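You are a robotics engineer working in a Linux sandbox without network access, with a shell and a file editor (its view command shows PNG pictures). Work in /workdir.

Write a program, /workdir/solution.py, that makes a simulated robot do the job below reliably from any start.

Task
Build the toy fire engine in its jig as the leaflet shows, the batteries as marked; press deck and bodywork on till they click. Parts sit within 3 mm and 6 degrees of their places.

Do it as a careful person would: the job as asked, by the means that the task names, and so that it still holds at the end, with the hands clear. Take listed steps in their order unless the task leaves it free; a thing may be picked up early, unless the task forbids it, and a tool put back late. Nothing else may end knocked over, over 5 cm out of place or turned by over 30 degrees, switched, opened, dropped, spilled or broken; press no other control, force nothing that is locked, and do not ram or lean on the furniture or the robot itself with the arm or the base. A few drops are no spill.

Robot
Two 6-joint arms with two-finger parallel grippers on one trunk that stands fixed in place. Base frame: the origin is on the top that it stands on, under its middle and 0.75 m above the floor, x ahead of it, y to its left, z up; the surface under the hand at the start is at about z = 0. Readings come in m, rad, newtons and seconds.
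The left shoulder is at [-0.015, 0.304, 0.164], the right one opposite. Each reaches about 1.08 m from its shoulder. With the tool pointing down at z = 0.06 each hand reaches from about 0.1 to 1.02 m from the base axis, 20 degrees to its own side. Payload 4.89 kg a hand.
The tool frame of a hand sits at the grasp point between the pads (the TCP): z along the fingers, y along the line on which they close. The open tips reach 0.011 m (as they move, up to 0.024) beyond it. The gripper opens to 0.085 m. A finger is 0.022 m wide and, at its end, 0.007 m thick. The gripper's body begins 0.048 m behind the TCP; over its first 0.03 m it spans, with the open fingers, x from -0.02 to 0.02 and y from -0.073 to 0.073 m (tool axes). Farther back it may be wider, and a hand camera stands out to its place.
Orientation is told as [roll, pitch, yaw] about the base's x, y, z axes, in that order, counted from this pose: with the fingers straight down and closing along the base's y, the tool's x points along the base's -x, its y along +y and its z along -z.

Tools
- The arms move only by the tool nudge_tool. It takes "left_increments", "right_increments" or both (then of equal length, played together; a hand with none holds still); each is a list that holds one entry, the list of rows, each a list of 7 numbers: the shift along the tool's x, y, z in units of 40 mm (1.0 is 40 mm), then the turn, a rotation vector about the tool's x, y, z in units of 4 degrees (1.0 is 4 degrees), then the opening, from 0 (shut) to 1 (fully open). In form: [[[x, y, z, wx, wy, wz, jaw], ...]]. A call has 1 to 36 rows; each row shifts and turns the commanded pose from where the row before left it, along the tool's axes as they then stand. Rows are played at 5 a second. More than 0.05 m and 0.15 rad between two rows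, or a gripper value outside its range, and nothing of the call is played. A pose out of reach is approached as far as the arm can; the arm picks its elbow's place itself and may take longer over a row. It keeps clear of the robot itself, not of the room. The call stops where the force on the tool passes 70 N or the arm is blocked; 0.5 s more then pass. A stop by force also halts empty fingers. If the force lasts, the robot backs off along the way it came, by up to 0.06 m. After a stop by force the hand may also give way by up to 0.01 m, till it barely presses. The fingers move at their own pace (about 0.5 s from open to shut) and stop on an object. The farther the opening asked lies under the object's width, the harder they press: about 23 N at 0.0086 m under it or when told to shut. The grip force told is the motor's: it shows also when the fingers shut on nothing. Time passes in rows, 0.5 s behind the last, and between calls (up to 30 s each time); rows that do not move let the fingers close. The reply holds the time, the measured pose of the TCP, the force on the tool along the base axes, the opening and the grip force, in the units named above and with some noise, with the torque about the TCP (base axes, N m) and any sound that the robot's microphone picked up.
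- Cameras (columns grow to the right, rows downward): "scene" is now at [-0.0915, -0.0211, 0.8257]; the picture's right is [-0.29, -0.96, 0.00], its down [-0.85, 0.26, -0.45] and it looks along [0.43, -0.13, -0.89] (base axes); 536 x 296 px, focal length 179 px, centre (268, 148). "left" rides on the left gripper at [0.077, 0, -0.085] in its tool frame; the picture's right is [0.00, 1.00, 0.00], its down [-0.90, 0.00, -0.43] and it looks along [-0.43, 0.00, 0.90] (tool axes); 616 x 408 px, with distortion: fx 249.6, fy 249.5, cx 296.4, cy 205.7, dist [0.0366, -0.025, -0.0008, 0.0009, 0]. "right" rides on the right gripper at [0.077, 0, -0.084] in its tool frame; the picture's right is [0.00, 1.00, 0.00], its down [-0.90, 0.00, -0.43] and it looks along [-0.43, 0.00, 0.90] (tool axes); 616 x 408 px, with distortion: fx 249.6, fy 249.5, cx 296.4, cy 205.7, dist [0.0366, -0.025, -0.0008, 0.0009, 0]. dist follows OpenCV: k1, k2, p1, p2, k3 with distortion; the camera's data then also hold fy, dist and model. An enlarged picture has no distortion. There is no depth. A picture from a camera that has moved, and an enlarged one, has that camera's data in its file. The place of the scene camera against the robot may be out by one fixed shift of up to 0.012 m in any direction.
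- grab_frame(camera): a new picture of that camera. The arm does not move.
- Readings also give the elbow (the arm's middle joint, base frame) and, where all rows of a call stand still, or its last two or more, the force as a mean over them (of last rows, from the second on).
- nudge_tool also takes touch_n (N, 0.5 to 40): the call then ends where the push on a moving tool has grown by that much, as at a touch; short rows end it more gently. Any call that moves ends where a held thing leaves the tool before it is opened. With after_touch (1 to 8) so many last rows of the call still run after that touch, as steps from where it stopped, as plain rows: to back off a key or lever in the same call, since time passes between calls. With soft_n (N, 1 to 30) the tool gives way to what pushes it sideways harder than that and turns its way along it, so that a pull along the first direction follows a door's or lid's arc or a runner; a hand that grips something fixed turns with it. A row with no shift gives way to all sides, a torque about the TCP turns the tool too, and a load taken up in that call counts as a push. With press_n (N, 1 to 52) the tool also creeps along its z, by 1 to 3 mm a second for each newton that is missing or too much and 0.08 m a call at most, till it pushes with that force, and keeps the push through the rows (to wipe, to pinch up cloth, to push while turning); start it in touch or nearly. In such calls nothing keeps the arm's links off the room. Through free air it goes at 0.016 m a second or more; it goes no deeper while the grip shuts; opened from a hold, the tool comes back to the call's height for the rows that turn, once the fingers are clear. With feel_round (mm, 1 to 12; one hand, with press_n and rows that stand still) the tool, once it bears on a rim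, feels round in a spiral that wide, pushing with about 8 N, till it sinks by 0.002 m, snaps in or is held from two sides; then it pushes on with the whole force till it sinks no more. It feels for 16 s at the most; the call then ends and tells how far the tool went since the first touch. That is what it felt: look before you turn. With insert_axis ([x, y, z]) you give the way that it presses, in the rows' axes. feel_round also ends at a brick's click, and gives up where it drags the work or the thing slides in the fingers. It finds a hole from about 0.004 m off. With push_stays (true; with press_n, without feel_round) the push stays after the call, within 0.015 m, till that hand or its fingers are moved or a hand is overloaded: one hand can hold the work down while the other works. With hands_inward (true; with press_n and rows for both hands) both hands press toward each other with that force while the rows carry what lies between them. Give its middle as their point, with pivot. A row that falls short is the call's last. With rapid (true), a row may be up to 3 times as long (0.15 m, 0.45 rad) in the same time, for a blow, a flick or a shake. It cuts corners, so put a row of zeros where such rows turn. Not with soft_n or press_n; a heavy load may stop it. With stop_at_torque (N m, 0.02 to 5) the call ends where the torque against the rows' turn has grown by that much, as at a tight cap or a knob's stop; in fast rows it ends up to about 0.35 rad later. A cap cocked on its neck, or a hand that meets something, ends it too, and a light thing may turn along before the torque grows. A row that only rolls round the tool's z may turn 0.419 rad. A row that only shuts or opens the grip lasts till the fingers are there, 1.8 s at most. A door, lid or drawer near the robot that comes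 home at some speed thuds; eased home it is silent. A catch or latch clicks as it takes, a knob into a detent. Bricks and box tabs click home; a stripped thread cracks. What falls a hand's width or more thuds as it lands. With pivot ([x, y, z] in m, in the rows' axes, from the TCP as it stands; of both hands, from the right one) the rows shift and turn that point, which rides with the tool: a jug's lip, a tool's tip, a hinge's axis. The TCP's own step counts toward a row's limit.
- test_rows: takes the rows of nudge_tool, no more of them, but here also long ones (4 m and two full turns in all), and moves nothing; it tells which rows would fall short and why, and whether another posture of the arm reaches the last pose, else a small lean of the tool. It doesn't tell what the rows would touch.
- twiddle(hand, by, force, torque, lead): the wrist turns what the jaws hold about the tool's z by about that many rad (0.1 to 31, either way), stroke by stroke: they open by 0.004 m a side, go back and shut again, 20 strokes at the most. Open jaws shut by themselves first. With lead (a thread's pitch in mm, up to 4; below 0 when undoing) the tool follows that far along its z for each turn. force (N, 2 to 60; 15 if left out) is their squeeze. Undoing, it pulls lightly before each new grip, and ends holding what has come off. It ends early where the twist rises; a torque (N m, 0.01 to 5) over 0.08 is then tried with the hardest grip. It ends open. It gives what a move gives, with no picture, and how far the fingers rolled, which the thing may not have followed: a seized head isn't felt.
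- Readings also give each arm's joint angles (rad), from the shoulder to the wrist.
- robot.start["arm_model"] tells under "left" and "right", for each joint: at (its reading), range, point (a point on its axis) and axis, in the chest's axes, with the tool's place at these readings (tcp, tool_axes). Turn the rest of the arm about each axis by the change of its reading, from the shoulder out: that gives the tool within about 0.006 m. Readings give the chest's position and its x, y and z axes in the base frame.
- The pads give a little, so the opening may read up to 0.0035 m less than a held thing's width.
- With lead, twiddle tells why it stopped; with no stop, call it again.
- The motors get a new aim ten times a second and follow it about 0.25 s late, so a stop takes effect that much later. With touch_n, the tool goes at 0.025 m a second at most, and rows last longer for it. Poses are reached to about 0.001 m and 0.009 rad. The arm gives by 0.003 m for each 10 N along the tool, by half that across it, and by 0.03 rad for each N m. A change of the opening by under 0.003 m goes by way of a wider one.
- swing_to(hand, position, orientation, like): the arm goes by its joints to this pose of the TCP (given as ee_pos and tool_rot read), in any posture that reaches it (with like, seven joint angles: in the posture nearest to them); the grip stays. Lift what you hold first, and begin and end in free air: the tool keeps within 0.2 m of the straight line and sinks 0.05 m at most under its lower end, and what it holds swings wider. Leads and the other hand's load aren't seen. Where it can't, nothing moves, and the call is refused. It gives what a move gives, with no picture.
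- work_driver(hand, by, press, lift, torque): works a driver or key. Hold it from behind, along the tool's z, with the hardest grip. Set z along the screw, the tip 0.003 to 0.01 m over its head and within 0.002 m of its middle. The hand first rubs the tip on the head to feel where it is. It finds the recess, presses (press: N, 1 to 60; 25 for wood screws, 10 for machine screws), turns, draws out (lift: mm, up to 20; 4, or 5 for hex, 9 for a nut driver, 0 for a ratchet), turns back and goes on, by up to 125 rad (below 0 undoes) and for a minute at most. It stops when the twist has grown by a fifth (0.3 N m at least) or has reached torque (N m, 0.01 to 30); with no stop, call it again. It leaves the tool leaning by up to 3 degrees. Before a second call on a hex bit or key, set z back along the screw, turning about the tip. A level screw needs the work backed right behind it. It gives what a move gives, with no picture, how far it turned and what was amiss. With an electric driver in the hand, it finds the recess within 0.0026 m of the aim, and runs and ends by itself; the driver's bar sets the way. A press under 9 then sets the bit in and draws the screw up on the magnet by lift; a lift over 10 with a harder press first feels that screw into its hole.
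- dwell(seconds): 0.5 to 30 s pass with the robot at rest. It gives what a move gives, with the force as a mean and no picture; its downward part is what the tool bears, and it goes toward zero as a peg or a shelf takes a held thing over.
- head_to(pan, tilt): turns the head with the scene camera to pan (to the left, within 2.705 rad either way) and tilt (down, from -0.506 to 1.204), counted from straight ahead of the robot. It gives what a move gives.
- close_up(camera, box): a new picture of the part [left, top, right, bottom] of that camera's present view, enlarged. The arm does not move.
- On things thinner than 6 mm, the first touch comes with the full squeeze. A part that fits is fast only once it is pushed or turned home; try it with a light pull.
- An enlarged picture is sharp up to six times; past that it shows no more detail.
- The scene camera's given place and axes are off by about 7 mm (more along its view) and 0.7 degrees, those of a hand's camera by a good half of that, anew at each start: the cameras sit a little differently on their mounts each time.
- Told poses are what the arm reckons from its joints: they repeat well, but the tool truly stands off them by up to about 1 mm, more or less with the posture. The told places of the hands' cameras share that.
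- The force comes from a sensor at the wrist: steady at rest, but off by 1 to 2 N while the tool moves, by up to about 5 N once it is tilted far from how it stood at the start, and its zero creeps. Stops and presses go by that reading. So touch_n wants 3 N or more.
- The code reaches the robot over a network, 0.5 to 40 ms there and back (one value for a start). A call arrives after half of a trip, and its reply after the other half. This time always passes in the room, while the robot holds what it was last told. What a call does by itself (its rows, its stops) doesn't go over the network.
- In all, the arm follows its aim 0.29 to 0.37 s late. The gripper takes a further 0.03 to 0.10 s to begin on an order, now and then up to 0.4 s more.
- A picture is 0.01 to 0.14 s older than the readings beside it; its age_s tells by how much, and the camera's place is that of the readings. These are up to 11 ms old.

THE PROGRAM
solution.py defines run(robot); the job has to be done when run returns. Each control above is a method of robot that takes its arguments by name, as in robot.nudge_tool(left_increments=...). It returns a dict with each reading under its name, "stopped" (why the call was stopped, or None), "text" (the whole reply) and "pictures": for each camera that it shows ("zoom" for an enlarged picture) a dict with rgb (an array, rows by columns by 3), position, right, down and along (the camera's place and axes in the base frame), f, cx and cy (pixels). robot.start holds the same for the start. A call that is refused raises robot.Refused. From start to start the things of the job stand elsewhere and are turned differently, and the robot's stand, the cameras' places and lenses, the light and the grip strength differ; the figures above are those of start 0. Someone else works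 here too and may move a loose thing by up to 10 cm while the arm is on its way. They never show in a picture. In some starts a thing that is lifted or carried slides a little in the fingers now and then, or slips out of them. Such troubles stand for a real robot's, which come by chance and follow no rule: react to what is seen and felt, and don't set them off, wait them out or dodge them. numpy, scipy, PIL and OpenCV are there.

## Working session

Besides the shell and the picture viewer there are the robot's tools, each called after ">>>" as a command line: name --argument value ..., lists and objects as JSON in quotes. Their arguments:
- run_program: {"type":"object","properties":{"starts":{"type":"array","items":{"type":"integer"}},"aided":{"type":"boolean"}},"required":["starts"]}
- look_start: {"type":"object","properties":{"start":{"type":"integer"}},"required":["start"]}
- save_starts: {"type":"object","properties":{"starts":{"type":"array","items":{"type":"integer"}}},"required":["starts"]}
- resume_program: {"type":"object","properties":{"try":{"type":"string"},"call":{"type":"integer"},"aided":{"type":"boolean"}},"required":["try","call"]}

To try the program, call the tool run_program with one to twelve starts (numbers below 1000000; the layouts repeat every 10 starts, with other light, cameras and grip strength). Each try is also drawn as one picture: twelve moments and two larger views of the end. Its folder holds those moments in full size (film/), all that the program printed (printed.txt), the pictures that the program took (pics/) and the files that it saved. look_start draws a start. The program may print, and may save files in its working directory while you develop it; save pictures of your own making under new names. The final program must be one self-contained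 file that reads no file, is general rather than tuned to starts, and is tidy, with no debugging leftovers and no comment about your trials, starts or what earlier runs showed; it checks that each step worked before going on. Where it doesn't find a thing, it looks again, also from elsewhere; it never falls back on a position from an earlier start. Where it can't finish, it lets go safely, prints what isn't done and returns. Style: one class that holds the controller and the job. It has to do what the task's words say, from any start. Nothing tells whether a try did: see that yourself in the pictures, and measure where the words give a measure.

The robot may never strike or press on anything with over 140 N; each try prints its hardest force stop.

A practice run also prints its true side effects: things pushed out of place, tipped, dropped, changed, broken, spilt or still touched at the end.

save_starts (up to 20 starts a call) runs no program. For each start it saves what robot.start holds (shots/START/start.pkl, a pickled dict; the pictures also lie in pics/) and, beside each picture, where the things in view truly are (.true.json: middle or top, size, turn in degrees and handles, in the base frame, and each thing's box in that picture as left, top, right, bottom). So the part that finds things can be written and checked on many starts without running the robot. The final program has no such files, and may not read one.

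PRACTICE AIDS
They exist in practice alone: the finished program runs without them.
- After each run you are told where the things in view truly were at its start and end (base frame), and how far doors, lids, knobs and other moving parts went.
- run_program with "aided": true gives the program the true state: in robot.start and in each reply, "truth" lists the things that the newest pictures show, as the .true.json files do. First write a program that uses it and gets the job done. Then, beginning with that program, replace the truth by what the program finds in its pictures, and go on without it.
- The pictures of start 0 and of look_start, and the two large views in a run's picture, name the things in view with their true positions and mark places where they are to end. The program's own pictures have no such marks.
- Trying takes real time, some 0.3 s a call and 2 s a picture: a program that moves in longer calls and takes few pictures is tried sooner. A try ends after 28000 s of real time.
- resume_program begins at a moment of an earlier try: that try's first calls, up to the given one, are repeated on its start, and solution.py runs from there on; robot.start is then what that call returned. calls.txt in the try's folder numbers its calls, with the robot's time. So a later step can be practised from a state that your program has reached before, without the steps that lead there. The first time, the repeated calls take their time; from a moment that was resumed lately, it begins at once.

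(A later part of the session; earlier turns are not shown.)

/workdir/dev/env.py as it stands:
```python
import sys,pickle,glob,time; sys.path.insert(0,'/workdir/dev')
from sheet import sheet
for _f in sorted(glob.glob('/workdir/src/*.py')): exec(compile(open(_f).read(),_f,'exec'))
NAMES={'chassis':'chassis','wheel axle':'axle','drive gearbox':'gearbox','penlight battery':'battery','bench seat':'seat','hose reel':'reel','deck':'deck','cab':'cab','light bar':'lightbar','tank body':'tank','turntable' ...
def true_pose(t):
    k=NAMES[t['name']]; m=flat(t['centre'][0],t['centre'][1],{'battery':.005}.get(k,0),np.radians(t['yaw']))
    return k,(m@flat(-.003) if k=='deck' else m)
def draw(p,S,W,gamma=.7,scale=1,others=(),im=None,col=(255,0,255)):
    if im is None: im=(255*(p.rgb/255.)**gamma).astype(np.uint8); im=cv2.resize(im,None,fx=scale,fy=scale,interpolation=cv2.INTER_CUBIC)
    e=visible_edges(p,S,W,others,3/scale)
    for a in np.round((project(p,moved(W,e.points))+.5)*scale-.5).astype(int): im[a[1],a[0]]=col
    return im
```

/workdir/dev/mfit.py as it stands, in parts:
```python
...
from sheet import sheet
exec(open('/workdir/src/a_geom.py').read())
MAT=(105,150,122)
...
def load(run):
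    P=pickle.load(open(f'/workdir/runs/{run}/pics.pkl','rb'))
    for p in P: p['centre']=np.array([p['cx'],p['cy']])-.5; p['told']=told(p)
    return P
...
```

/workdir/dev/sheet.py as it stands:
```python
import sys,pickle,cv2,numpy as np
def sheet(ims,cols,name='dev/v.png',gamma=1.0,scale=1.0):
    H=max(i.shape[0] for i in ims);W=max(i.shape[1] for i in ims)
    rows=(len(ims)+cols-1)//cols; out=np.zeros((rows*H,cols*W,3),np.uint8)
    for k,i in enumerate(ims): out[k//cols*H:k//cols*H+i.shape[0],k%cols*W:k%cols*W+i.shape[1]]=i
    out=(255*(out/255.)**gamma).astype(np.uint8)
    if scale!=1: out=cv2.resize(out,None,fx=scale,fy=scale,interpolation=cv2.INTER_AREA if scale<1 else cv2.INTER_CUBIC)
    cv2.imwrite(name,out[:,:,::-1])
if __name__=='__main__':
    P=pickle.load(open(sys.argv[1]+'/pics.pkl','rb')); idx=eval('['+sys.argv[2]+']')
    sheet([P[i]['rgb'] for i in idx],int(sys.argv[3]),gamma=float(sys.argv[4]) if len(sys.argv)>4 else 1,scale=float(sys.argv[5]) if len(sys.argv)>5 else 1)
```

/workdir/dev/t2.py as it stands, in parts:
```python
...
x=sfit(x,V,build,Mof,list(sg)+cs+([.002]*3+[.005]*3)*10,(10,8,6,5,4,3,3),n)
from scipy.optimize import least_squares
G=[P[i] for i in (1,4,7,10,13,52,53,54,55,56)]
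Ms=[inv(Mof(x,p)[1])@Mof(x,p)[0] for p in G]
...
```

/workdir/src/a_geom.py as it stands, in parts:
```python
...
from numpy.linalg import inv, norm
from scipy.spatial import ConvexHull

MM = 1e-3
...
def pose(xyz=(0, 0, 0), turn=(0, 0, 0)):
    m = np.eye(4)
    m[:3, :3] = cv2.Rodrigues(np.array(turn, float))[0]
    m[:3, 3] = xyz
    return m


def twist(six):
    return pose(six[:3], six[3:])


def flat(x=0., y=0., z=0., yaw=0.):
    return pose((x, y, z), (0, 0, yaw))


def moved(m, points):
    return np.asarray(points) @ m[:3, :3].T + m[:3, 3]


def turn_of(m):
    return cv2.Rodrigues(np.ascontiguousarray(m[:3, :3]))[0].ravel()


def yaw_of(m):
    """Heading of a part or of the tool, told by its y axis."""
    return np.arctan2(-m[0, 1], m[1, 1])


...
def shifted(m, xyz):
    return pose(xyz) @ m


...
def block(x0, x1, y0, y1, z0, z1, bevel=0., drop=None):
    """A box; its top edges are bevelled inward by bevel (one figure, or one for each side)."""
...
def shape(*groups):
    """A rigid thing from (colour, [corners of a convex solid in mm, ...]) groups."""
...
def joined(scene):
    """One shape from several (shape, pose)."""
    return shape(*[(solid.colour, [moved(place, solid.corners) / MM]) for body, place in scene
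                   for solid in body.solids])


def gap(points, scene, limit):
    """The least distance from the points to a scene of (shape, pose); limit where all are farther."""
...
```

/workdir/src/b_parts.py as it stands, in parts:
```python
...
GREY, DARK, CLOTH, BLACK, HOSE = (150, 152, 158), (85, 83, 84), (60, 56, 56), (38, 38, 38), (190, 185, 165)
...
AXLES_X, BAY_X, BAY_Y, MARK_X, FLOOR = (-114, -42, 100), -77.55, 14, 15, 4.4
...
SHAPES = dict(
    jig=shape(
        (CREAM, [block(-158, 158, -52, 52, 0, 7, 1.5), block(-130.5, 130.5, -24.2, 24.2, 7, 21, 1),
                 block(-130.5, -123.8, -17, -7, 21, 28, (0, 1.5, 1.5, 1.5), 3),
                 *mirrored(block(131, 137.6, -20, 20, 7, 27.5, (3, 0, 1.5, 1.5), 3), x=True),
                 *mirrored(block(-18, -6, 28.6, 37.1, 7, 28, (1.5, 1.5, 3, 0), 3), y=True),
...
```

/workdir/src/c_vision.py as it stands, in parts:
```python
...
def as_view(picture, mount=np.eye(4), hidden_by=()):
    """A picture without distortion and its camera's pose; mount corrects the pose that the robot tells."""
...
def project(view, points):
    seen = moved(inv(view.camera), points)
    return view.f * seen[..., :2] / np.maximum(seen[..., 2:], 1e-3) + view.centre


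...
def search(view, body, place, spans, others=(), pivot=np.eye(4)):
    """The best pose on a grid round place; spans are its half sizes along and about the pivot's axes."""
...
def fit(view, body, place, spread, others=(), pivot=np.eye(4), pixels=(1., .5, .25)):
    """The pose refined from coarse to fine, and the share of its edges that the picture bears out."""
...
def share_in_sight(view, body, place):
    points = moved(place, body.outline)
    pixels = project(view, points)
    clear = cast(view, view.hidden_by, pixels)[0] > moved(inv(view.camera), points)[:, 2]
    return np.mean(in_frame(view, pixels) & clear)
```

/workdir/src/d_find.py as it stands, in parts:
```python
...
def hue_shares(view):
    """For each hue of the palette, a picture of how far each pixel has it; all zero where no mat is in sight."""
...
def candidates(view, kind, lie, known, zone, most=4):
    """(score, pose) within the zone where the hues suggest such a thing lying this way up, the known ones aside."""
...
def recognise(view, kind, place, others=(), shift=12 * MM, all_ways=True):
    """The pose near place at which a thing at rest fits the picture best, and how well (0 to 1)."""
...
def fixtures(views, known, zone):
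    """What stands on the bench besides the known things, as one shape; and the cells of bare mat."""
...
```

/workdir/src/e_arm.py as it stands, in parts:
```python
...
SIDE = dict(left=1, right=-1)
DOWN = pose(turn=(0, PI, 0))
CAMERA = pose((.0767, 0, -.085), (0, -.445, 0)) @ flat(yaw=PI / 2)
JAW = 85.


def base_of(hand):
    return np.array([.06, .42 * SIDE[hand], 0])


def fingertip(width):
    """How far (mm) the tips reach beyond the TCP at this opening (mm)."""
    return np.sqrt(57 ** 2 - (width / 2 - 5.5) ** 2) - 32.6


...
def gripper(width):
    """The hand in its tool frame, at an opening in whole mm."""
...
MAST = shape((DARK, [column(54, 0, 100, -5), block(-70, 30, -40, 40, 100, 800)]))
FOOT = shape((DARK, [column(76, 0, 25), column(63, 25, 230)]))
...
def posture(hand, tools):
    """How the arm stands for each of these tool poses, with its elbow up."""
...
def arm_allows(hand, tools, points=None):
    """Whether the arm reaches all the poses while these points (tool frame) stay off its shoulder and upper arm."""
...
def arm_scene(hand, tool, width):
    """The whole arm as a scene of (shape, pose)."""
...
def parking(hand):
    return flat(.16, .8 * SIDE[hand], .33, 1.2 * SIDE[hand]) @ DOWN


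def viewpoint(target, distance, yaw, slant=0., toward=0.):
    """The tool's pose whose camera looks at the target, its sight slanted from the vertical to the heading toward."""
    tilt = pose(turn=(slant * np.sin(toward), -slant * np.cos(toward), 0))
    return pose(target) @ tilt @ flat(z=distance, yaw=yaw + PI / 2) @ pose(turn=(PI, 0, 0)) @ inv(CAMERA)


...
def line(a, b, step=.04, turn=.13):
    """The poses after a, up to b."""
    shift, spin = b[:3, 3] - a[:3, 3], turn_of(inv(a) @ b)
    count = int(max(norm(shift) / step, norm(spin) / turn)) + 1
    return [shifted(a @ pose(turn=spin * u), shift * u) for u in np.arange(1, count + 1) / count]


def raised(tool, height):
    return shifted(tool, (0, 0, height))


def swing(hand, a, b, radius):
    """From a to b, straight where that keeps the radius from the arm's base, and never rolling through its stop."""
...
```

View /workdir/dev/v.png

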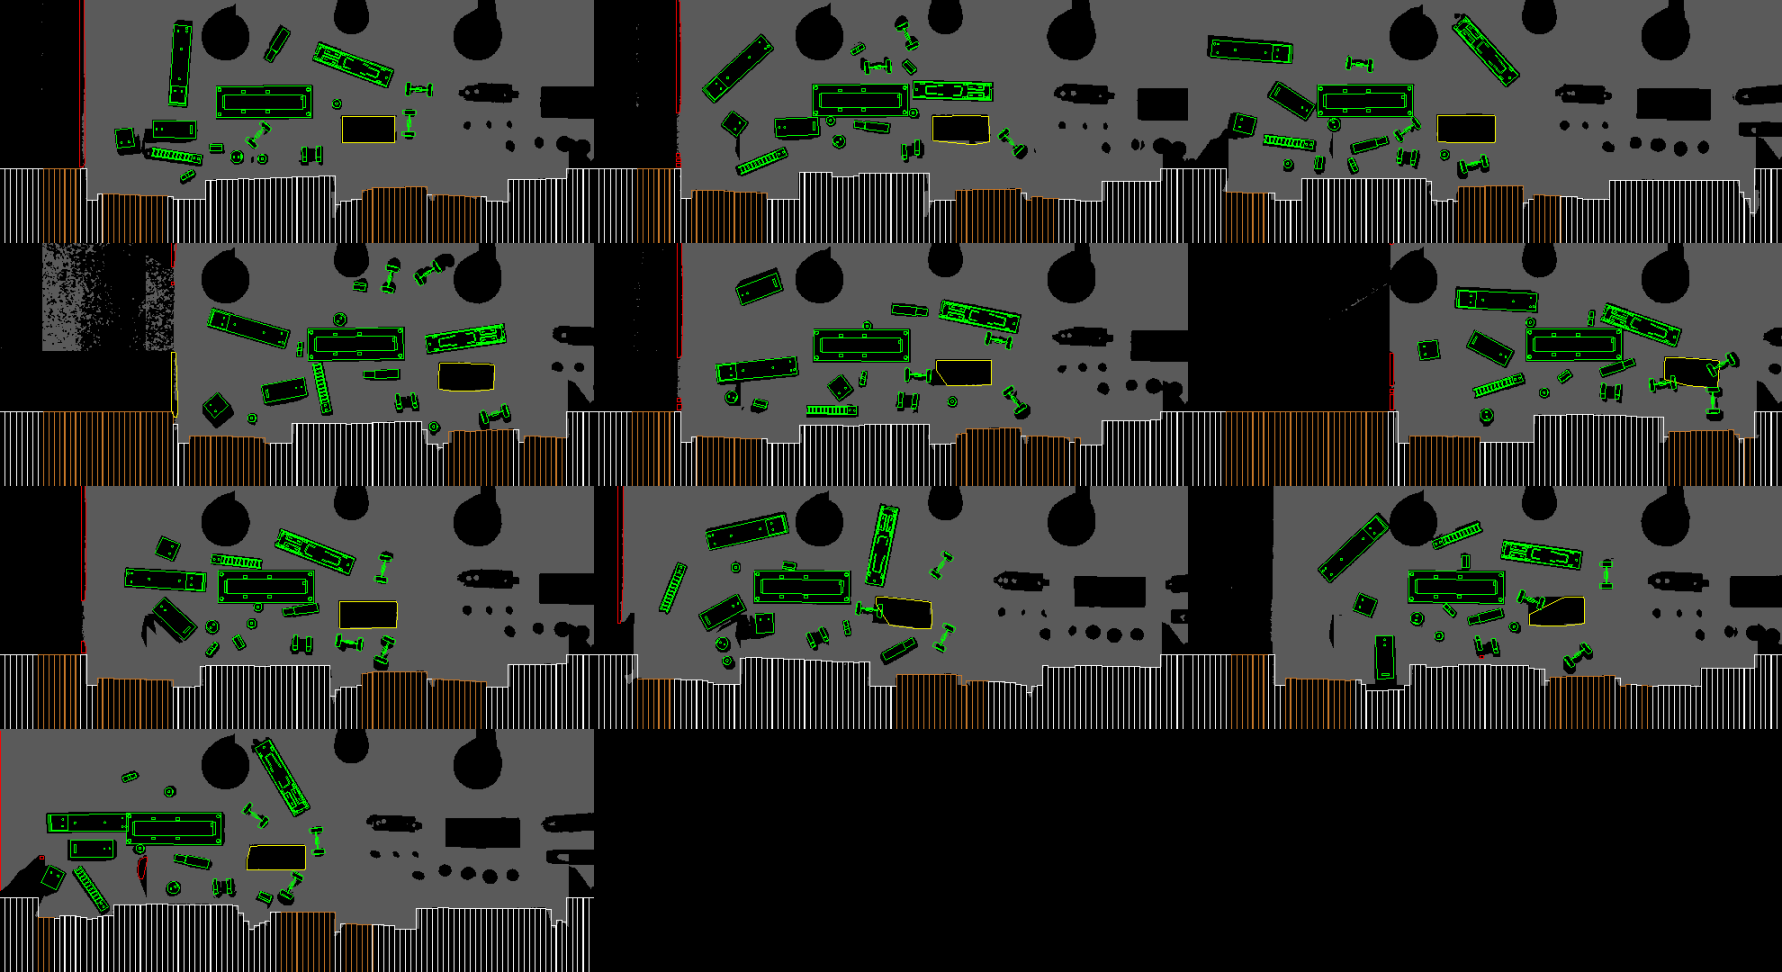

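```bash
cd /workdir && cat >> src/b_parts.py <<'E'


# ---------------------------------------------------------------- the leaflet

def step(name, on, x, y, z, entry, click=False):
    """A part's place on the one that carries it; entry is how far above that place it first meets a guide."""
    return Record(name=name, kind=name.split()[-1], on=on, seat=flat(x * MM, y * MM, z * MM), entry=entry * MM,
                  click=click)


STEPS = [step('chassis', 'jig', 0, 0, 21, 7),
         *[step(name + ' axle', 'chassis', x, 0, -9.85, 11.2) for name, x in zip(('rear', 'middle', 'front'), AXLES_X)],
         step('left battery', 'chassis', BAY_X, BAY_Y, FLOOR, 11.8),
         step('right battery', 'chassis', BAY_X, -BAY_Y, FLOOR, 11.8),
         step('gearbox', 'chassis', 29, 0, FLOOR, 6.3),
         step('deck', 'chassis', 0, 0, 9, 21, click=True),
         step('left reel', 'deck', -110.5, 14.5, 21, 14), step('right reel', 'deck', -110.5, -14.5, 21, 14),
         step('seat', 'deck', 88.8, 0, 27.3, 5.4),
         step('tank', 'deck', -7, 0, 21, 7.5, click=True), step('cab', 'deck', 99, 0, 21, 39.3, click=True),
         step('turntable', 'tank', -50, 0, 44, 7), step('lightbar', 'cab', 13, 0, 52, 6.5),
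         step('ladder', 'turntable', 68, 0, 14, 7)]


def grips(width, tips, xs=(0,), ys=(0,), yaws=(0,), lean=30, cost=0.):
    """Ways to hold a part, the best first: the fingertips come down to the height tips, and may lean (degrees)."""
    return [Record(width=width, tips=tips, x=x, y=y, yaw=np.radians(yaw + flip), lean=np.radians(tilt),
                   cost=cost + .4 * rank + (tilt / 10) ** 2 * .35 + .4 * bool(tilt))
            for rank, x in enumerate(xs) for y in ys for yaw in yaws for flip in (0, 180)
            for tilt in range(-lean, lean + 1, 10)]


GRIPS = dict(
    chassis=grips(56, 1.5, xs=(8, 28, 46)), axle=grips(14, 34, ys=(36, -36), lean=0), battery=grips(14, 4.5, lean=10),
    gearbox=grips(25.6, 8, xs=(-5, -25, 8)), deck=grips(56, 3, xs=(5, 28, 50)), reel=grips(26, 1.5, yaws=(90,)),
    seat=grips(40, 1.5) + grips(22, 1.5, yaws=(90,), cost=1), tank=grips(56, 20, xs=(0, 25, -20)), cab=grips(56, 26),
    turntable=grips(38, 1.5, yaws=(0,)) + grips(38, 1.5, yaws=(45, 90, 135), cost=.4),
    lightbar=grips(14, 1.5, yaws=(90,)) + grips(44, 1.5, cost=.3), ladder=grips(26, 1.5, xs=(-40, -64, -15, 10)))

# (turn that leaves a part as it is, cost of gripping it so)
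ALIKE = dict(
    axle=[(flat(yaw=flip) @ flat(z=.0217) @ pose(turn=(0, spin, 0)) @ flat(z=-.0217), 6 * spin ** 2 + abs(spin))
          for flip in (0, PI) for spin in np.radians([0, 15, -15, 30, -30])],
    reel=[(flat(yaw=k * PI / 6), 0) for k in range(12)], lightbar=[(flat(), 0), (flat(yaw=PI), 0)])

# How a part may lie on the bench: as it was laid out, and otherwise.
LIES = {kind: [flat()] for kind in SHAPES} | dict(battery=[flat(z=5 * MM), flat()])
E
cat >> src/e_arm.py <<'E'


def hold_of(grip):
    """The tool's pose in the frame of the part that it grips."""
    pad = 4
    z = grip.tips + pad * np.cos(grip.lean) + 11 * abs(np.sin(grip.lean))
    return (flat(grip.x * MM, grip.y * MM, z * MM, grip.yaw) @ pose(turn=(0, grip.lean, 0)) @ DOWN
            @ flat(z=(pad - fingertip(grip.width)) * MM))


def swept(tools, points):
    return np.concatenate([moved(tool, points) for tool in tools])


def shaft_gap(tool, width, height, scene):
    """The room round the hand as it comes straight down to this pose from that height above it."""
    points = swept([raised(tool, z) for z in np.arange(0, height + .008, .008)], gripper(round(width)).outline)
    return gap(points, scene, 10 * MM)


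def route(hand, start, goal, points, scene, lowest):
    """A path up, over and down that keeps these points (tool frame) clear of the scene; None if there is none."""
    below = max(tool[2, 3] - moved(tool, points)[:, 2].min() for tool in (start, goal))
    for height in (lowest, *[h for h in (.07, .1, .135, .2) if h > lowest]):
        a, b = (raised(tool, max(height + below - tool[2, 3], 0)) for tool in (start, goal))
        for radius in (0, .27, .33, .39):
            over = swing(hand, a, b, radius)
            checked = [*line(start, a, .03)[1:], *over, *line(b, goal, .03)]
            if not arm_allows(hand, checked, points[::3]):
                continue
            halves = [shifted(q, (p - q)[:3, 3] / 2) for p, q in zip([a, *over], over)]
            if gap(swept(over + halves, points), scene, 12 * MM) > 9 * MM:
                up, down = (line(p, q, .03) if norm(p - q) > 1e-4 else [] for p, q in ((start, a), (b, goal)))
                return up + up[-1:] + over + (over[-1:] + down if down else [])
    return None
E
cat > src/f_job.py <<'E'


# ---------------------------------------------------------------- the controller and the job

class FireEngineBuilder:
    """Finds the jig and the parts with the hand cameras and puts the parts on in the leaflet's order."""

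    def __init__(self, robot):
        self.robot, self.now = robot, robot.start
        self.jaw = {hand: JAW for hand in SIDE}     # the opening asked for (mm)
        self.mount = {}                             # each calibrated camera's error on its mount
        self.active = None                          # the hand that is not parked
        self.jig = None
        self.built = {'jig': Record(kind='jig', pose=flat())}   # poses in the jig's frame
        self.loose = []                             # parts on the bench, poses in the base frame
        self.fixed = shape((GREY, [block(530, 800, -1500, 1500, 0, 270)]))
        self.bare = np.zeros(BENCH_CELLS, bool)
        self.plus_forward = {}

    # ------------------------------------------------------------ moving

    def call(self, name, **arguments):
        reply = getattr(self.robot, name)(**arguments)
        if 'left_ee_pos' in reply:
            self.now = reply
        return reply

    def tool(self, hand):
        roll, pitch, yaw = self.now[hand + '_tool_rot']
        return flat(*self.now[hand + '_ee_pos'], yaw) @ pose(turn=(0, pitch, 0)) @ pose(turn=(roll, 0, 0)) @ DOWN

    def width(self, hand):
        return self.now[hand + '_grip_width'] / MM

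    def rows(self, hand, path):
        steps = [inv(a) @ b for a, b in zip([self.tool(hand), *path], path)]
        return [[*map(float, (*s[:3, 3] / .04, *turn_of(s) / np.radians(4))), self.jaw[hand] / JAW] for s in steps]

    def play(self, hand, path, still=0, **options):
        """Runs a path and then rests for so many rows; tells why it stopped short, or None."""
        rows = self.rows(hand, path + path[-1:] * still)
        for first in range(0, len(rows), 36):
            reply = self.call('nudge_tool', **{hand + '_increments': [rows[first:first + 36]]}, **options)
            if reply['stopped']:
                return reply['stopped']
        return None

    def move(self, hand, goal, step=.03, **options):
        return self.play(hand, line(self.tool(hand), goal, step), **options)

    def trim(self, hand, goal):
        """Takes out what a move left of its error."""
        for _ in range(2):
            error = inv(self.tool(hand)) @ goal
            if norm(error[:3, 3]) < .5 * MM and norm(turn_of(error)) < .006:
                return
            self.move(hand, goal, still=1)

    def set_jaw(self, hand, width):
        self.jaw[hand] = float(np.clip(width, 0, JAW))
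        self.play(hand, [self.tool(hand)])

    def reaches(self, hand, path):
        """Asks the robot whether the arm can follow the path."""
        every = len(path) // 34 + 1
        try:
            reply = self.call('test_rows', **{hand + '_increments': [self.rows(hand, path[::-every][::-1])]})
        except self.robot.Refused:
            return True
        return not any('fall short' in key for key in reply)

    def travel(self, hand, goal, still=2):
        """Takes the empty hand to a pose in free air, the other one parked; tells whether it got there."""
        self.take_turn(hand)
        points = gripper(round(max(self.jaw[hand], self.width(hand)))).outline
        path = route(hand, self.tool(hand), goal, points, self.room(hand), .07)
        return path is not None and self.reaches(hand, path) and not self.play(hand, path, still)

    def take_turn(self, hand):
        if self.active != hand:
            self.park(other(hand))
            self.active = hand

    def park(self, hand):
        start, goal = self.tool(hand), parking(hand)
        if norm(start[:3, 3] - goal[:3, 3]) > .02:
            room = self.bench() + arm_scene(other(hand), self.tool(other(hand)), JAW)
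            high = raised(start, max(goal[2, 3] - start[2, 3], 0))
            self.play(hand, route(hand, start, goal, gripper(JAW).outline, room, .135)
                      or line(start, high) + swing(hand, high, goal, .33))

    # ------------------------------------------------------------ what stands where

    def assembly(self, jig=None):
        jig = self.jig if jig is None else jig
        return [] if jig is None else [(SHAPES[part.kind], jig @ part.pose) for part in self.built.values()]

    def things(self, without=None):
        return self.assembly() + [(SHAPES[part.kind], part.pose) for part in self.loose if part is not without]

    def bench(self, without=None):
        return self.things(without) + [(self.fixed, flat()), (MAST, flat()),
                                       *[(FOOT, pose(base_of(hand))) for hand in SIDE]]

    def room(self, hand, without=None):
        """All that this hand has to keep clear of."""
        return self.bench(without) + arm_scene(other(hand), parking(other(hand)), JAW)

    def zone(self):
        """The cells of the bench that belong to this job."""
        near = True if self.jig is None else np.abs(BENCH[..., 1] - self.jig[1, 3]) < .62
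        return (BENCH[..., 0] < .64) & near

    def seat_of(self, step, jig=None):
        turn = PI * (step.kind == 'battery' and not self.plus_forward[step.name])
        return (self.jig if jig is None else jig) @ self.built[step.on].pose @ step.seat @ flat(yaw=turn)

    # ------------------------------------------------------------ looking

    def frame(self, hand):
        """A whole picture of the hand's camera, sorted by hues."""
        picture = self.call('grab_frame', camera=hand)['pictures'][hand]
        robot = [link for arm in SIDE for link in arm_scene(arm, self.tool(arm), self.width(arm))] + [(MAST, flat())]
        view = as_view(picture, self.mount.get(hand, flat()), robot)
        view.shares = hue_shares(view)
        return view

    def close_up(self, hand, points, border=15 * MM):
        """An enlarged picture of these points and what is round them."""
        whole = self.robot.start.get('pictures', {}).get(hand) or self.call('grab_frame', camera=hand)['pictures'][hand]
        size, mount = np.array(whole['rgb'].shape[1::-1]), self.mount.get(hand, flat())
        lens = Record(camera=self.tool(hand) @ CAMERA @ mount, f=whole['f'], centre=(whole['cx'], whole['cy']))
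        pixels = np.clip(project(lens, points), 0, size)
        margin = border * lens.f / norm(points.mean(0) - lens.camera[:3, 3])
        half = size / 2 * np.clip(((np.ptp(pixels, axis=0) + 2 * margin) / size).max(), 1 / 6, .98)
        middle = np.clip((pixels.min(0) + pixels.max(0)) / 2, half, size - half)
        picture = self.call('close_up', camera=hand, box=[*map(float, (*middle - half, *middle + half))])
        return as_view(picture['pictures']['zoom'], mount, [(gripper(round(self.width(hand))), self.tool(hand))])

    def overlook(self, x, y, height=.47):
        """A picture from straight above a spot, by the hand at work if it can get there; [] if neither can."""
        hands = sorted(SIDE, key=lambda hand: abs(base_of(hand)[1] - y) - .5 * (hand == self.active))
        for hand, slant in itertools.product(hands, (0, .3)):
            toward = np.arctan2(y - base_of(hand)[1], x - base_of(hand)[0])
            goal = viewpoint((x, y, 0), height, 0, slant, toward)
            if arm_allows(hand, [goal]) and (self.jig is None or self.calibrate(hand)):
                self.jaw[hand] = JAW
                if self.travel(hand, goal):
                    return [self.frame(hand)]
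        return []

    def identify(self, views, kind, count, lies=None):
        """Up to count things of a kind that these views show besides the known ones, as (quality, pose)."""
        body, known, zone, found = SHAPES[kind], self.things(), self.zone(), []
        hints = [(score * share_in_sight(view, body, place), place, view) for view in views
                 for lie in lies or LIES[kind][:1] for score, place in candidates(view, kind, lie, known, zone)]
        hints.sort(key=lambda hint: -hint[0])
        tried = []
        for score, place, view in hints:
            if len(tried) < 2 + 3 * count and sum(norm(place[:2, 3] - xy) < .025 for xy in tried) < 2:
                tried.append(place[:2, 3])
                place, quality = recognise(view, kind, place, known)
                found.append((score + 2 * quality, quality, place))
        chosen = []
        for _, quality, place in sorted(found, key=lambda entry: -entry[0]):
            if quality > .3 and all(norm(place[:2, 3] - taken[:2, 3]) > .022 for _, taken in chosen):
                chosen.append((quality, place))
        return chosen[:count]

    def find_jig(self):
        for y in (-.3, .2, -.7, -.05, .5, -.5):
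            for _, place in self.identify(self.overlook(.33, y), 'jig', 2):
                hand = min(SIDE, key=lambda hand: norm(base_of(hand) - place[:3, 3]))
                self.jig = place
                if self.calibrate(hand):
                    return True
                self.jig = None
        return False

    def calibrate(self, hand):
        """Finds the camera's error on its mount from the jig, seen from several sides; the first hand also fixes
        the jig's place."""
        if hand in self.mount:
            return True
        body, middle, seen = joined(self.assembly(flat())), self.jig[:3, 3], []
        toward = np.arctan2(*(middle - base_of(hand))[1::-1])
        self.jaw[hand] = JAW
        for yaw in np.array([0, 1.45, -1.45]):
            goals = [viewpoint(middle, distance, yaw, slant, toward)
                     for distance, slant in ((.28, 0), (.3, -.25), (.3, .3), (.36, .55), (.45, .75), (.55, .85))]
            if not any(arm_allows(hand, [goal]) and self.travel(hand, goal, 3) for goal in goals):
                continue
            view = self.close_up(hand, moved(self.jig, body.corners), 25 * MM)
            fits = [fit(view, body, search(view, body, self.jig @ flat(yaw=turn), (.018, .018, 0, 0, 0, .04)),
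                        (.01, .01, .01, .02, .02, .03), pixels=(2, 1, .5))
                    for turn in ((0,) if seen or self.mount else (0, PI))]
            place, quality = max(fits, key=lambda found: found[1])
            if quality > .36:
                seen.append((view.told, inv(view.told) @ place))
                self.jig = self.jig if self.mount else flat(*place[:2, 3], 0, yaw_of(place))
            elif not seen and not self.mount:
                return False
        if len(seen) < 2:
            return False
        mount, jig = solve_mount(seen, self.jig, .001 if self.mount else .1)
        self.jig = self.jig if self.mount else jig
        self.mount[hand] = mount
        return True

    def survey(self, shift=0.):
        """Finds all parts that are still to be put on, and what else stands on the bench."""
        ys = self.jig[1, 3] + shift + np.linspace(-.48, .48, 5)
        ys = ys if self.active == 'right' else ys[::-1]
        views = [view for y in ys for view in self.overlook(.38 - abs(shift) / 2, y)]
        self.loose = []
        for kind in LOOKS:
            count = sum(step.kind == kind and step.name not in self.built for step in STEPS)
            if count:
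                self.loose += [Record(kind=kind, pose=place, sure=False) for _, place in self.identify(views, kind, count)]
        self.fixed, self.bare = fixtures(views, self.things(), self.zone())

    # ------------------------------------------------------------ planning

    def plans(self, part, seat, entry):
        """Ways to take the part from where it lies to the seat, the best first."""
        body, queue = SHAPES[part.kind], []
        top = moved(part.pose, body.corners)[:, 2].max()
        for hand, (alike, cost), grip in itertools.product(SIDE, ALIKE.get(part.kind, [(flat(), 0)]), GRIPS[part.kind]):
            hold = hold_of(grip)
            take, put = part.pose @ alike @ hold, seat @ hold
            rise = max(.07, top + .025) - moved(take, gripper(grip.width // 1).corners)[:, 2].min()
            tools = np.array([take, put, raised(take, rise), raised(put, entry + .03)])
            if arm_allows(hand, tools):
                arm = posture(hand, tools)
                cost += (grip.cost + 1.5 * (hand != self.active) + 1.5 * (hand not in self.mount)
                         + .15 * abs(arm.roll[0] - arm.roll[1]) + .1 * np.abs(arm.roll[:2]).sum()
                         + 10 * max(arm.span.max() - .72, 0) + 20 * max(.19 - arm.span.min(), 0))
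                queue += [Record(hand=hand, alike=alike, hold=hold, width=grip.width, opening=grip.width + spare,
                                 rise=rise, cost=cost + extra, checked=False) for spare, extra in ((16, 0), (7, .6))]
        while queue:
            plan = min(queue, key=lambda plan: plan.cost)
            queue = [rest for rest in queue if rest is not plan]
            if plan.checked:
                yield plan
                continue
            room = self.pick_room(plan, part)
            if room > 1.2 * MM and self.carry_path(plan, part, part.pose @ plan.alike @ plan.hold, seat, entry):
                plan.checked, plan.cost = True, plan.cost + max(6 * MM - room, 0) / (3 * MM)
                queue.append(plan)

    def pick_room(self, plan, part):
        """The least room that the hand has while it comes down on the part and shuts."""
        take, room = part.pose @ plan.alike @ plan.hold, self.room(plan.hand, part)
        wide, shut = gripper(round(plan.opening)).outline, gripper(round(plan.width)).outline
        if (not arm_allows(plan.hand, [take, raised(take, plan.rise)], wide) or moved(take, shut)[:, 2].min() < .7 * MM
                or shaft_gap(take, plan.opening, .03, [(SHAPES[part.kind], part.pose)]) < 2 * MM):
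            return 0
        return min(shaft_gap(take, plan.opening, plan.rise, room), shaft_gap(take, plan.width, .03, room))

    def carry_path(self, plan, part, start, seat, entry):
        """The way of the held part from the tool's pose start to above its seat; None if it or the seat is tight."""
        put, room = seat @ plan.hold, self.room(plan.hand, part)
        if shaft_gap(put, plan.width + RELEASE, entry + .03, room) < .4 * MM:
            return None
        points = np.concatenate([gripper(round(plan.width)).outline, moved(inv(plan.hold), SHAPES[part.kind].outline)])
        if not arm_allows(plan.hand, [start, put], points):
            return None
        return route(plan.hand, start, raised(put, entry + HOVER), points, room, .035)
E
python3 - <<'E'
s=open('/workdir/src/e_arm.py').read()
s=s.replace("JAW = 85.\n","JAW, RELEASE = 85, 5     # the full opening, and by how much more than its width a part is let go (mm)\nHOVER = 8 * MM           # how far above its guides a part is lined up\n\n\ndef other(hand):\n    return 'left' if hand == 'right' else 'right'\n")
open('/workdir/src/e_arm.py','w').write(s)
s=open('/workdir/src/a_geom.py').read()
s=s.replace("from scipy.spatial","from scipy.optimize import least_squares\nfrom scipy.spatial")
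open('/workdir/src/a_geom.py','w').write(s)
E
cat >> src/c_vision.py <<'E'


def solve_mount(seen, jig, doubt):
    """The camera's error on its mount and the jig's pose, from (told camera pose, jig as that camera saw it)."""
    def misfit(x):
        errors = [inv(jig @ flat(*x[6:8], 0, x[8])) @ told @ twist(x[:6]) @ local for told, local in seen]
        return np.concatenate([*[np.append(e[:3, 3] / (.5 * MM), turn_of(e) / .003) for e in errors],
                               x[:3] / .006, x[3:6] / .01, x[6:8] / doubt])

    x = least_squares(misfit, np.zeros(9), x_scale=.01, diff_step=None).x
    return twist(x[:6]), jig @ flat(*x[6:8], 0, x[8])
E
cat > dev/s4.py <<'E'
exec(open('/workdir/dev/env.py').read())
for L in map(int,sys.argv[1:] or range(10)):
    fx,bare,tr,jig=pickle.load(open(f'dev/world{L}.pkl','rb')); t0=time.time()
    b=FireEngineBuilder(Record(start={})); b.jig=flat(*jig[:2,3],0,yaw_of(jig)); b.bare=bare
    b.fixed=shape((GREY,[s.corners/MM for s in fx.solids if abs(s.corners[:,2].max()-.045)>1e-4]))
    for (k,_,_),W in tr.items():
        if not any(p.kind==k and norm(p.pose[:2,3]-W[:2,3])<.01 for p in b.loose): b.loose.append(Record(kind=k,pose=W))
    b.active='right' if jig[1,3]<0 else 'left'; b.mount={b.active:flat()}; b.plus_forward={'left battery':True,'right battery':False}; out=[]
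    for st in STEPS:
        opts=[(pl,p) for p in b.loose if p.kind==st.kind for pl in itertools.islice(b.plans(p,b.seat_of(st),st.entry),1)]
        if opts:
            pl,p=min(opts,key=lambda o:o[0].cost); b.active=pl.hand; b.mount[pl.hand]=flat()
            lean=np.degrees(np.arccos(-(p.pose@pl.alike@pl.hold)[2,2]))
            out.append(f"{st.kind[:3]}:{pl.hand[0].upper()}{pl.cost:.1f}"+(f"/{lean:.0f}d" if lean>1 else '')+(f"/g{b.pick_room(pl,p)/MM:.0f}" if b.pick_room(pl,p)<.005 else ''))
        else: p=[p for p in b.loose if p.kind==st.kind][0]; out.append(f"{st.kind[:3]}:NONE{np.round(p.pose[:2,3],2)}")
        b.loose=[q for q in b.loose if q is not p]; b.built[st.name]=Record(kind=st.kind,pose=inv(b.jig)@b.seat_of(st))
    print(L,'%.0fs'%(time.time()-t0),' '.join(out),flush=True)
E
export OMP_NUM_THREADS=1 OPENBLAS_NUM_THREADS=1; (timeout 500 python3 dev/s4.py 0 1 2 3 4 > dev/o1.txt 2>&1 & timeout 500 python3 dev/s4.py 5 6 7 8 9 > dev/o2.txt 2>&1; wait); cat dev/o1.txt dev/o2.txt
```

```text
0 49s cha:R0.9 axl:R0.2 axl:R0.3 axl:R0.8 bat:NONE[ 0.45 -0.11] bat:NONE[ 0.45 -0.16] gea:L4.1/10d dec:NONE[ 0.15 -0.56] ree:L0.2 ree:L0.3 sea:R2.1 tan:R0.6 cab:R0.6 tur:R0.4 lig:R0.3 lad:R0.4
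1 149s cha:R1.1/10d axl:R0.2 axl:R0.3 axl:R0.5 bat:NONE[ 0.44 -0.08] bat:NONE[ 0.44 -0.13] gea:R1.0 dec:R0.9 ree:R0.3 ree:R5.8/30d/g2 sea:R0.6 tan:R0.6 cab:R0.8 tur:R0.5 lig:NONE[ 0.1  -0.29] lad:R0.4
2 47s cha:R0.8/10d axl:R0.2 axl:R0.4 axl:R1.0/15d bat:NONE[ 0.47 -0.42] bat:NONE[ 0.46 -0.46] gea:R0.7 dec:R0.7 ree:R0.4 ree:R0.7 sea:R1.7 tan:R0.2 cab:R0.1 tur:R1.0/g5 lig:R0.3 lad:R0.1
5 69s cha:NONE[0.21 0.34] axl:L0.3 axl:L0.3 axl:L0.4 bat:NONE[0.43 0.26] bat:NONE[0.43 0.21] gea:L3.8/20d dec:L0.2 ree:L0.1 ree:L0.3 sea:L0.5 tan:L0.2 cab:R4.8/10d tur:R0.2 lig:R0.3 lad:R0.3
6 148s cha:R1.0 axl:R0.2 axl:R0.3 axl:R0.3 bat:NONE[ 0.47 -0.14] bat:NONE[ 0.46 -0.18] gea:R2.9/g1 dec:R0.9 ree:R0.1 ree:R3.2/20d/g2 sea:R0.5 tan:R0.7 cab:R2.2/20d tur:R0.4 lig:R0.2 lad:NONE[ 0.19 -0.38]
7 67s cha:R2.3/20d axl:R0.3 axl:R0.3 axl:R0.2 bat:NONE[ 0.43 -0.41] bat:NONE[ 0.45 -0.45] gea:R1.4/10d dec:NONE[ 0.09 -0.67] ree:R0.2 ree:R0.9/10d sea:NONE[ 0.2  -0.52] tan:R0.3 cab:R0.5 tur:R0.8 lig:R0.3 lad:R0.5
8 94s cha:R0.9 axl:R0.2 axl:R0.3 axl:R0.3 bat:NONE[ 0.47 -0.15] bat:NONE[ 0.48 -0.19] gea:R1.6 dec:R1.5/10d ree:R0.1 ree:R0.1 sea:NONE[ 0.2  -0.24] tan:R0.5 cab:R0.2 tur:R0.3 lig:R2.0/10d/g5 lad:NONE[ 0.11 -0.27]
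9 44s cha:NONE[ 0.1  -0.22] axl:R0.4 axl:R0.4 axl:R0.6 bat:NONE[ 0.47 -0.39] bat:NONE[ 0.48 -0.44] gea:R0.3 dec:R0.1 ree:R0.4 ree:R1.9/20d sea:R1.5/10d tan:R0.1 cab:R0.7 tur:R0.5 lig:R0.3 lad:R0.6
```

```bash
cd /workdir && cat > dev/w.py <<'E'
exec(open('/workdir/dev/env.py').read())
def world(L,upto=None):
    fx,bare,tr,jig=pickle.load(open(f'dev/world{L}.pkl','rb'))
    b=FireEngineBuilder(Record(start={})); b.jig=flat(*jig[:2,3],0,yaw_of(jig)); b.bare=bare
    b.fixed=shape((GREY,[s.corners/MM for s in fx.solids if abs(s.corners[:,2].max()-.045)>1e-4]))
    for (k,_,_),W in tr.items():
        if not any(p.kind==k and norm(p.pose[:2,3]-W[:2,3])<.01 for p in b.loose): b.loose.append(Record(kind=k,pose=W))
    b.active='right' if jig[1,3]<0 else 'left'; b.mount={b.active:flat()}; b.plus_forward={'left battery':True,'right battery':False}
    for st in STEPS if upto else ():
        if st.kind==upto: return b,st,[p for p in b.loose if p.kind==upto][0]
        p=[p for p in b.loose if p.kind==st.kind][0]; b.loose=[q for q in b.loose if q is not p]; b.built[st.name]=Record(kind=st.kind,pose=inv(b.jig)@b.seat_of(st))
    return b
E
cat > dev/s5.py <<'E'
exec(open('/workdir/dev/w.py').read())
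from collections import Counter
for a in sys.argv[1:]:
    L,k=a.split(':'); b,st,part=world(int(L),k); seat=b.seat_of(st); C=Counter()
    label={id(s):n for n,s in SHAPES.items()}|{id(MAST):'mast',id(FOOT):'foot',id(b.fixed):'fixed',id(SHOULDER):'osh',id(UPPER_ARM):'oup',id(FOREARM):'ofore'}
    def worst(tool,w,h,room): return min([(round(shaft_gap(tool,w,h,[r])/MM,1),label.get(id(r[0]),'hand')) for r in room])
    for hand,(al,c),g in itertools.product(SIDE,ALIKE.get(k,[(flat(),0)]),GRIPS[k]):
        hold=hold_of(g); take=part.pose@al@hold; put=seat@hold; room=b.room(hand,part); ww=g.width+7
        if not arm_allows(hand,[take]): C[hand[0]+' take ik']+=1; continue
        if not arm_allows(hand,[take,raised(take,.07)],gripper(round(ww)).outline): C[hand[0]+' take self']+=1; continue
        o=shaft_gap(take,ww,.03,[(SHAPES[k],part.pose)])
        if o<.002: C[hand[0]+' own']+=1; continue
        w=min(worst(take,ww,.07,room),worst(take,g.width,.03,room))
        if w[0]<1.2: C[hand[0]+' take '+w[1]]+=1; continue
        tag=f'{hand[0]} lean{np.degrees(g.lean):.0f} '
        if not arm_allows(hand,[put,raised(put,.04)]): C[tag+'put ik']+=1; continue
        w=worst(put,g.width+5,.04,room)
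        if w[0]<.4: C[tag+'put '+str(w)]+=1; continue
        pts=np.concatenate([gripper(round(g.width)).outline,moved(inv(hold),SHAPES[k].outline)])
        if not arm_allows(hand,[take,put],pts): C[tag+'load self']+=1; continue
        C[tag+('ok' if route(hand,take,raised(put,st.entry+HOVER),pts,room,.035) else 'route')]+=1
    print(a,dict(C),flush=True)
print(len(gripper(56).outline))
E
export OMP_NUM_THREADS=1 OPENBLAS_NUM_THREADS=1; (timeout 500 python3 dev/s5.py 0:battery 0:deck 1:lightbar 5:chassis 6:ladder > dev/o1.txt 2>&1 & timeout 500 python3 dev/s5.py 7:deck 7:seat 8:seat 8:ladder 9:chassis > dev/o2.txt 2>&1; wait); cat dev/o1.txt dev/o2.txt
```

```text
0:battery {"l lean-10 put (np.float64(-0.1), 'chassis')": 1, "l lean0 put (np.float64(-0.1), 'chassis')": 2, "l lean10 put (np.float64(-0.1), 'chassis')": 2, 'l take fixed': 1, "r lean-10 put (np.float64(-0.1), 'chassis')": 1, "r lean0 put (np.float64(-0.1), 'chassis')": 2, "r lean10 put (np.float64(-0.1), 'chassis')": 2, 'r take fixed': 1}
0:deck {'l take ik': 42, 'r take ik': 34, 'r lean30 put ik': 2, 'r lean-30 put ik': 2, 'r lean20 put ik': 1, 'r lean30 load self': 1, 'r lean-30 load self': 1, 'r lean-20 put ik': 1}
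1:lightbar {'l take oup': 10, 'l take osh': 18, 'l lean20 put ik': 2, 'l lean30 put ik': 2, 'l lean-30 put ik': 1, 'l lean-20 put ik': 2, "l lean-10 put (np.float64(-11.2), 'osh')": 1, "l lean0 put (np.float64(-32.7), 'oup')": 1, "l lean0 put (np.float64(-58.8), 'oup')": 4, 'l lean10 put ik': 1, 'l take tank': 2, 'l lean-10 put ik': 1, "l lean-30 put (np.float64(-59.3), 'oup')": 1, "l lean-20 put (np.float64(-60.3), 'oup')": 1, "l lean-10 put (np.float64(-60.3), 'oup')": 1, "l lean0 put (np.float64(-56.0), 'oup')": 1, "l lean20 put (np.float64(-59.7), 'oup')": 1, "l lean30 put (np.float64(-59.3), 'oup')": 1, "l lean-20 put (np.float64(-29.7), 'oup')": 1, "l lean-10 put (np.float64(-46.1), 'oup')": 1, "l lean10 put (np.float64(-46.1), 'oup')": 1, "l lean20 put (np.float64(-29.7), 'oup')": 1, "l lean30 put (np.float64(-29.2), 'osh')": 1, 'r take ik': 52, 'r take self': 2, 'r take tank': 2}
5:chassis {'l take ik': 42, 'r lean-30 route': 1, 'r lean-20 route': 1, 'r take oup': 11, 'r take ik': 25, 'r take osh': 3, 'r take self': 1}
6:ladder {'l take ik': 16, 'l take self': 4, 'l take osh': 19, 'l take oup': 15, 'l take tank': 2, 'r take ik': 56}
1640
7:deck {'l take ik': 42, 'r lean-30 put ik': 3, 'r lean-20 put ik': 3, 'r lean-10 put ik': 2, 'r take ik': 26, 'r lean10 put ik': 2, 'r lean20 put ik': 3, 'r lean30 put ik': 3}
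7:seat {'l take ik': 24, 'l take oup': 3, 'l take osh': 1, 'r take ik': 23, 'r take axle': 4, 'r take self': 1}
8:seat {'l take oup': 6, 'l take axle': 12, "l lean-10 put (np.float64(-58.0), 'oup')": 1, "l lean0 put (np.float64(-43.5), 'oup')": 1, "l lean10 put (np.float64(-48.2), 'oup')": 1, "l lean20 put (np.float64(-34.1), 'oup')": 1, "l lean30 put (np.float64(-12.8), 'oup')": 1, 'l lean-30 route': 1, "l lean-20 put (np.float64(-4.7), 'osh')": 1, "l lean-10 put (np.float64(-10.3), 'osh')": 1, "l lean0 put (np.float64(-34.5), 'oup')": 1, "l lean10 put (np.float64(-58.0), 'oup')": 1, 'r take ik': 17, 'r take axle': 9, 'r lean-10 put ik': 1, 'r lean10 put ik': 1}
8:ladder {'l take ik': 28, "l lean-30 put (np.float64(-33.9), 'oup')": 1, "l lean-20 put (np.float64(-35.6), 'oup')": 1, "l lean-10 put (np.float64(-25.9), 'oup')": 1, 'l take oup': 12, 'l take osh': 1, "l lean-30 put (np.float64(-34.6), 'oup')": 1, "l lean-20 put (np.float64(-33.4), 'oup')": 1, "l lean-10 put (np.float64(-11.5), 'oup')": 1, 'l take self': 1, "l lean-30 put (np.float64(-33.4), 'oup')": 1, "l lean-20 put (np.float64(-34.6), 'oup')": 1, "l lean-10 put (np.float64(-33.5), 'oup')": 1, "l lean0 put (np.float64(-9.0), 'oup')": 1, 'l lean-30 put ik': 1, "l lean-20 put (np.float64(-33.6), 'oup')": 1, "l lean-10 put (np.float64(-35.7), 'oup')": 1, "l lean0 put (np.float64(-24.3), 'oup')": 1, 'r take ik': 54, 'r lean30 load self': 1, 'r lean-30 load self': 1}
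9:chassis {'l lean-30 put ik': 6, 'l lean-20 put ik': 6, 'l lean-10 put ik': 6, 'l lean0 put ik': 6, 'l lean10 put ik': 6, 'l lean20 put ik': 6, 'l lean30 put ik': 6, 'r take ik': 38, 'r lean20 put ik': 1, 'r lean30 put ik': 2, 'r take self': 1}
1640
```

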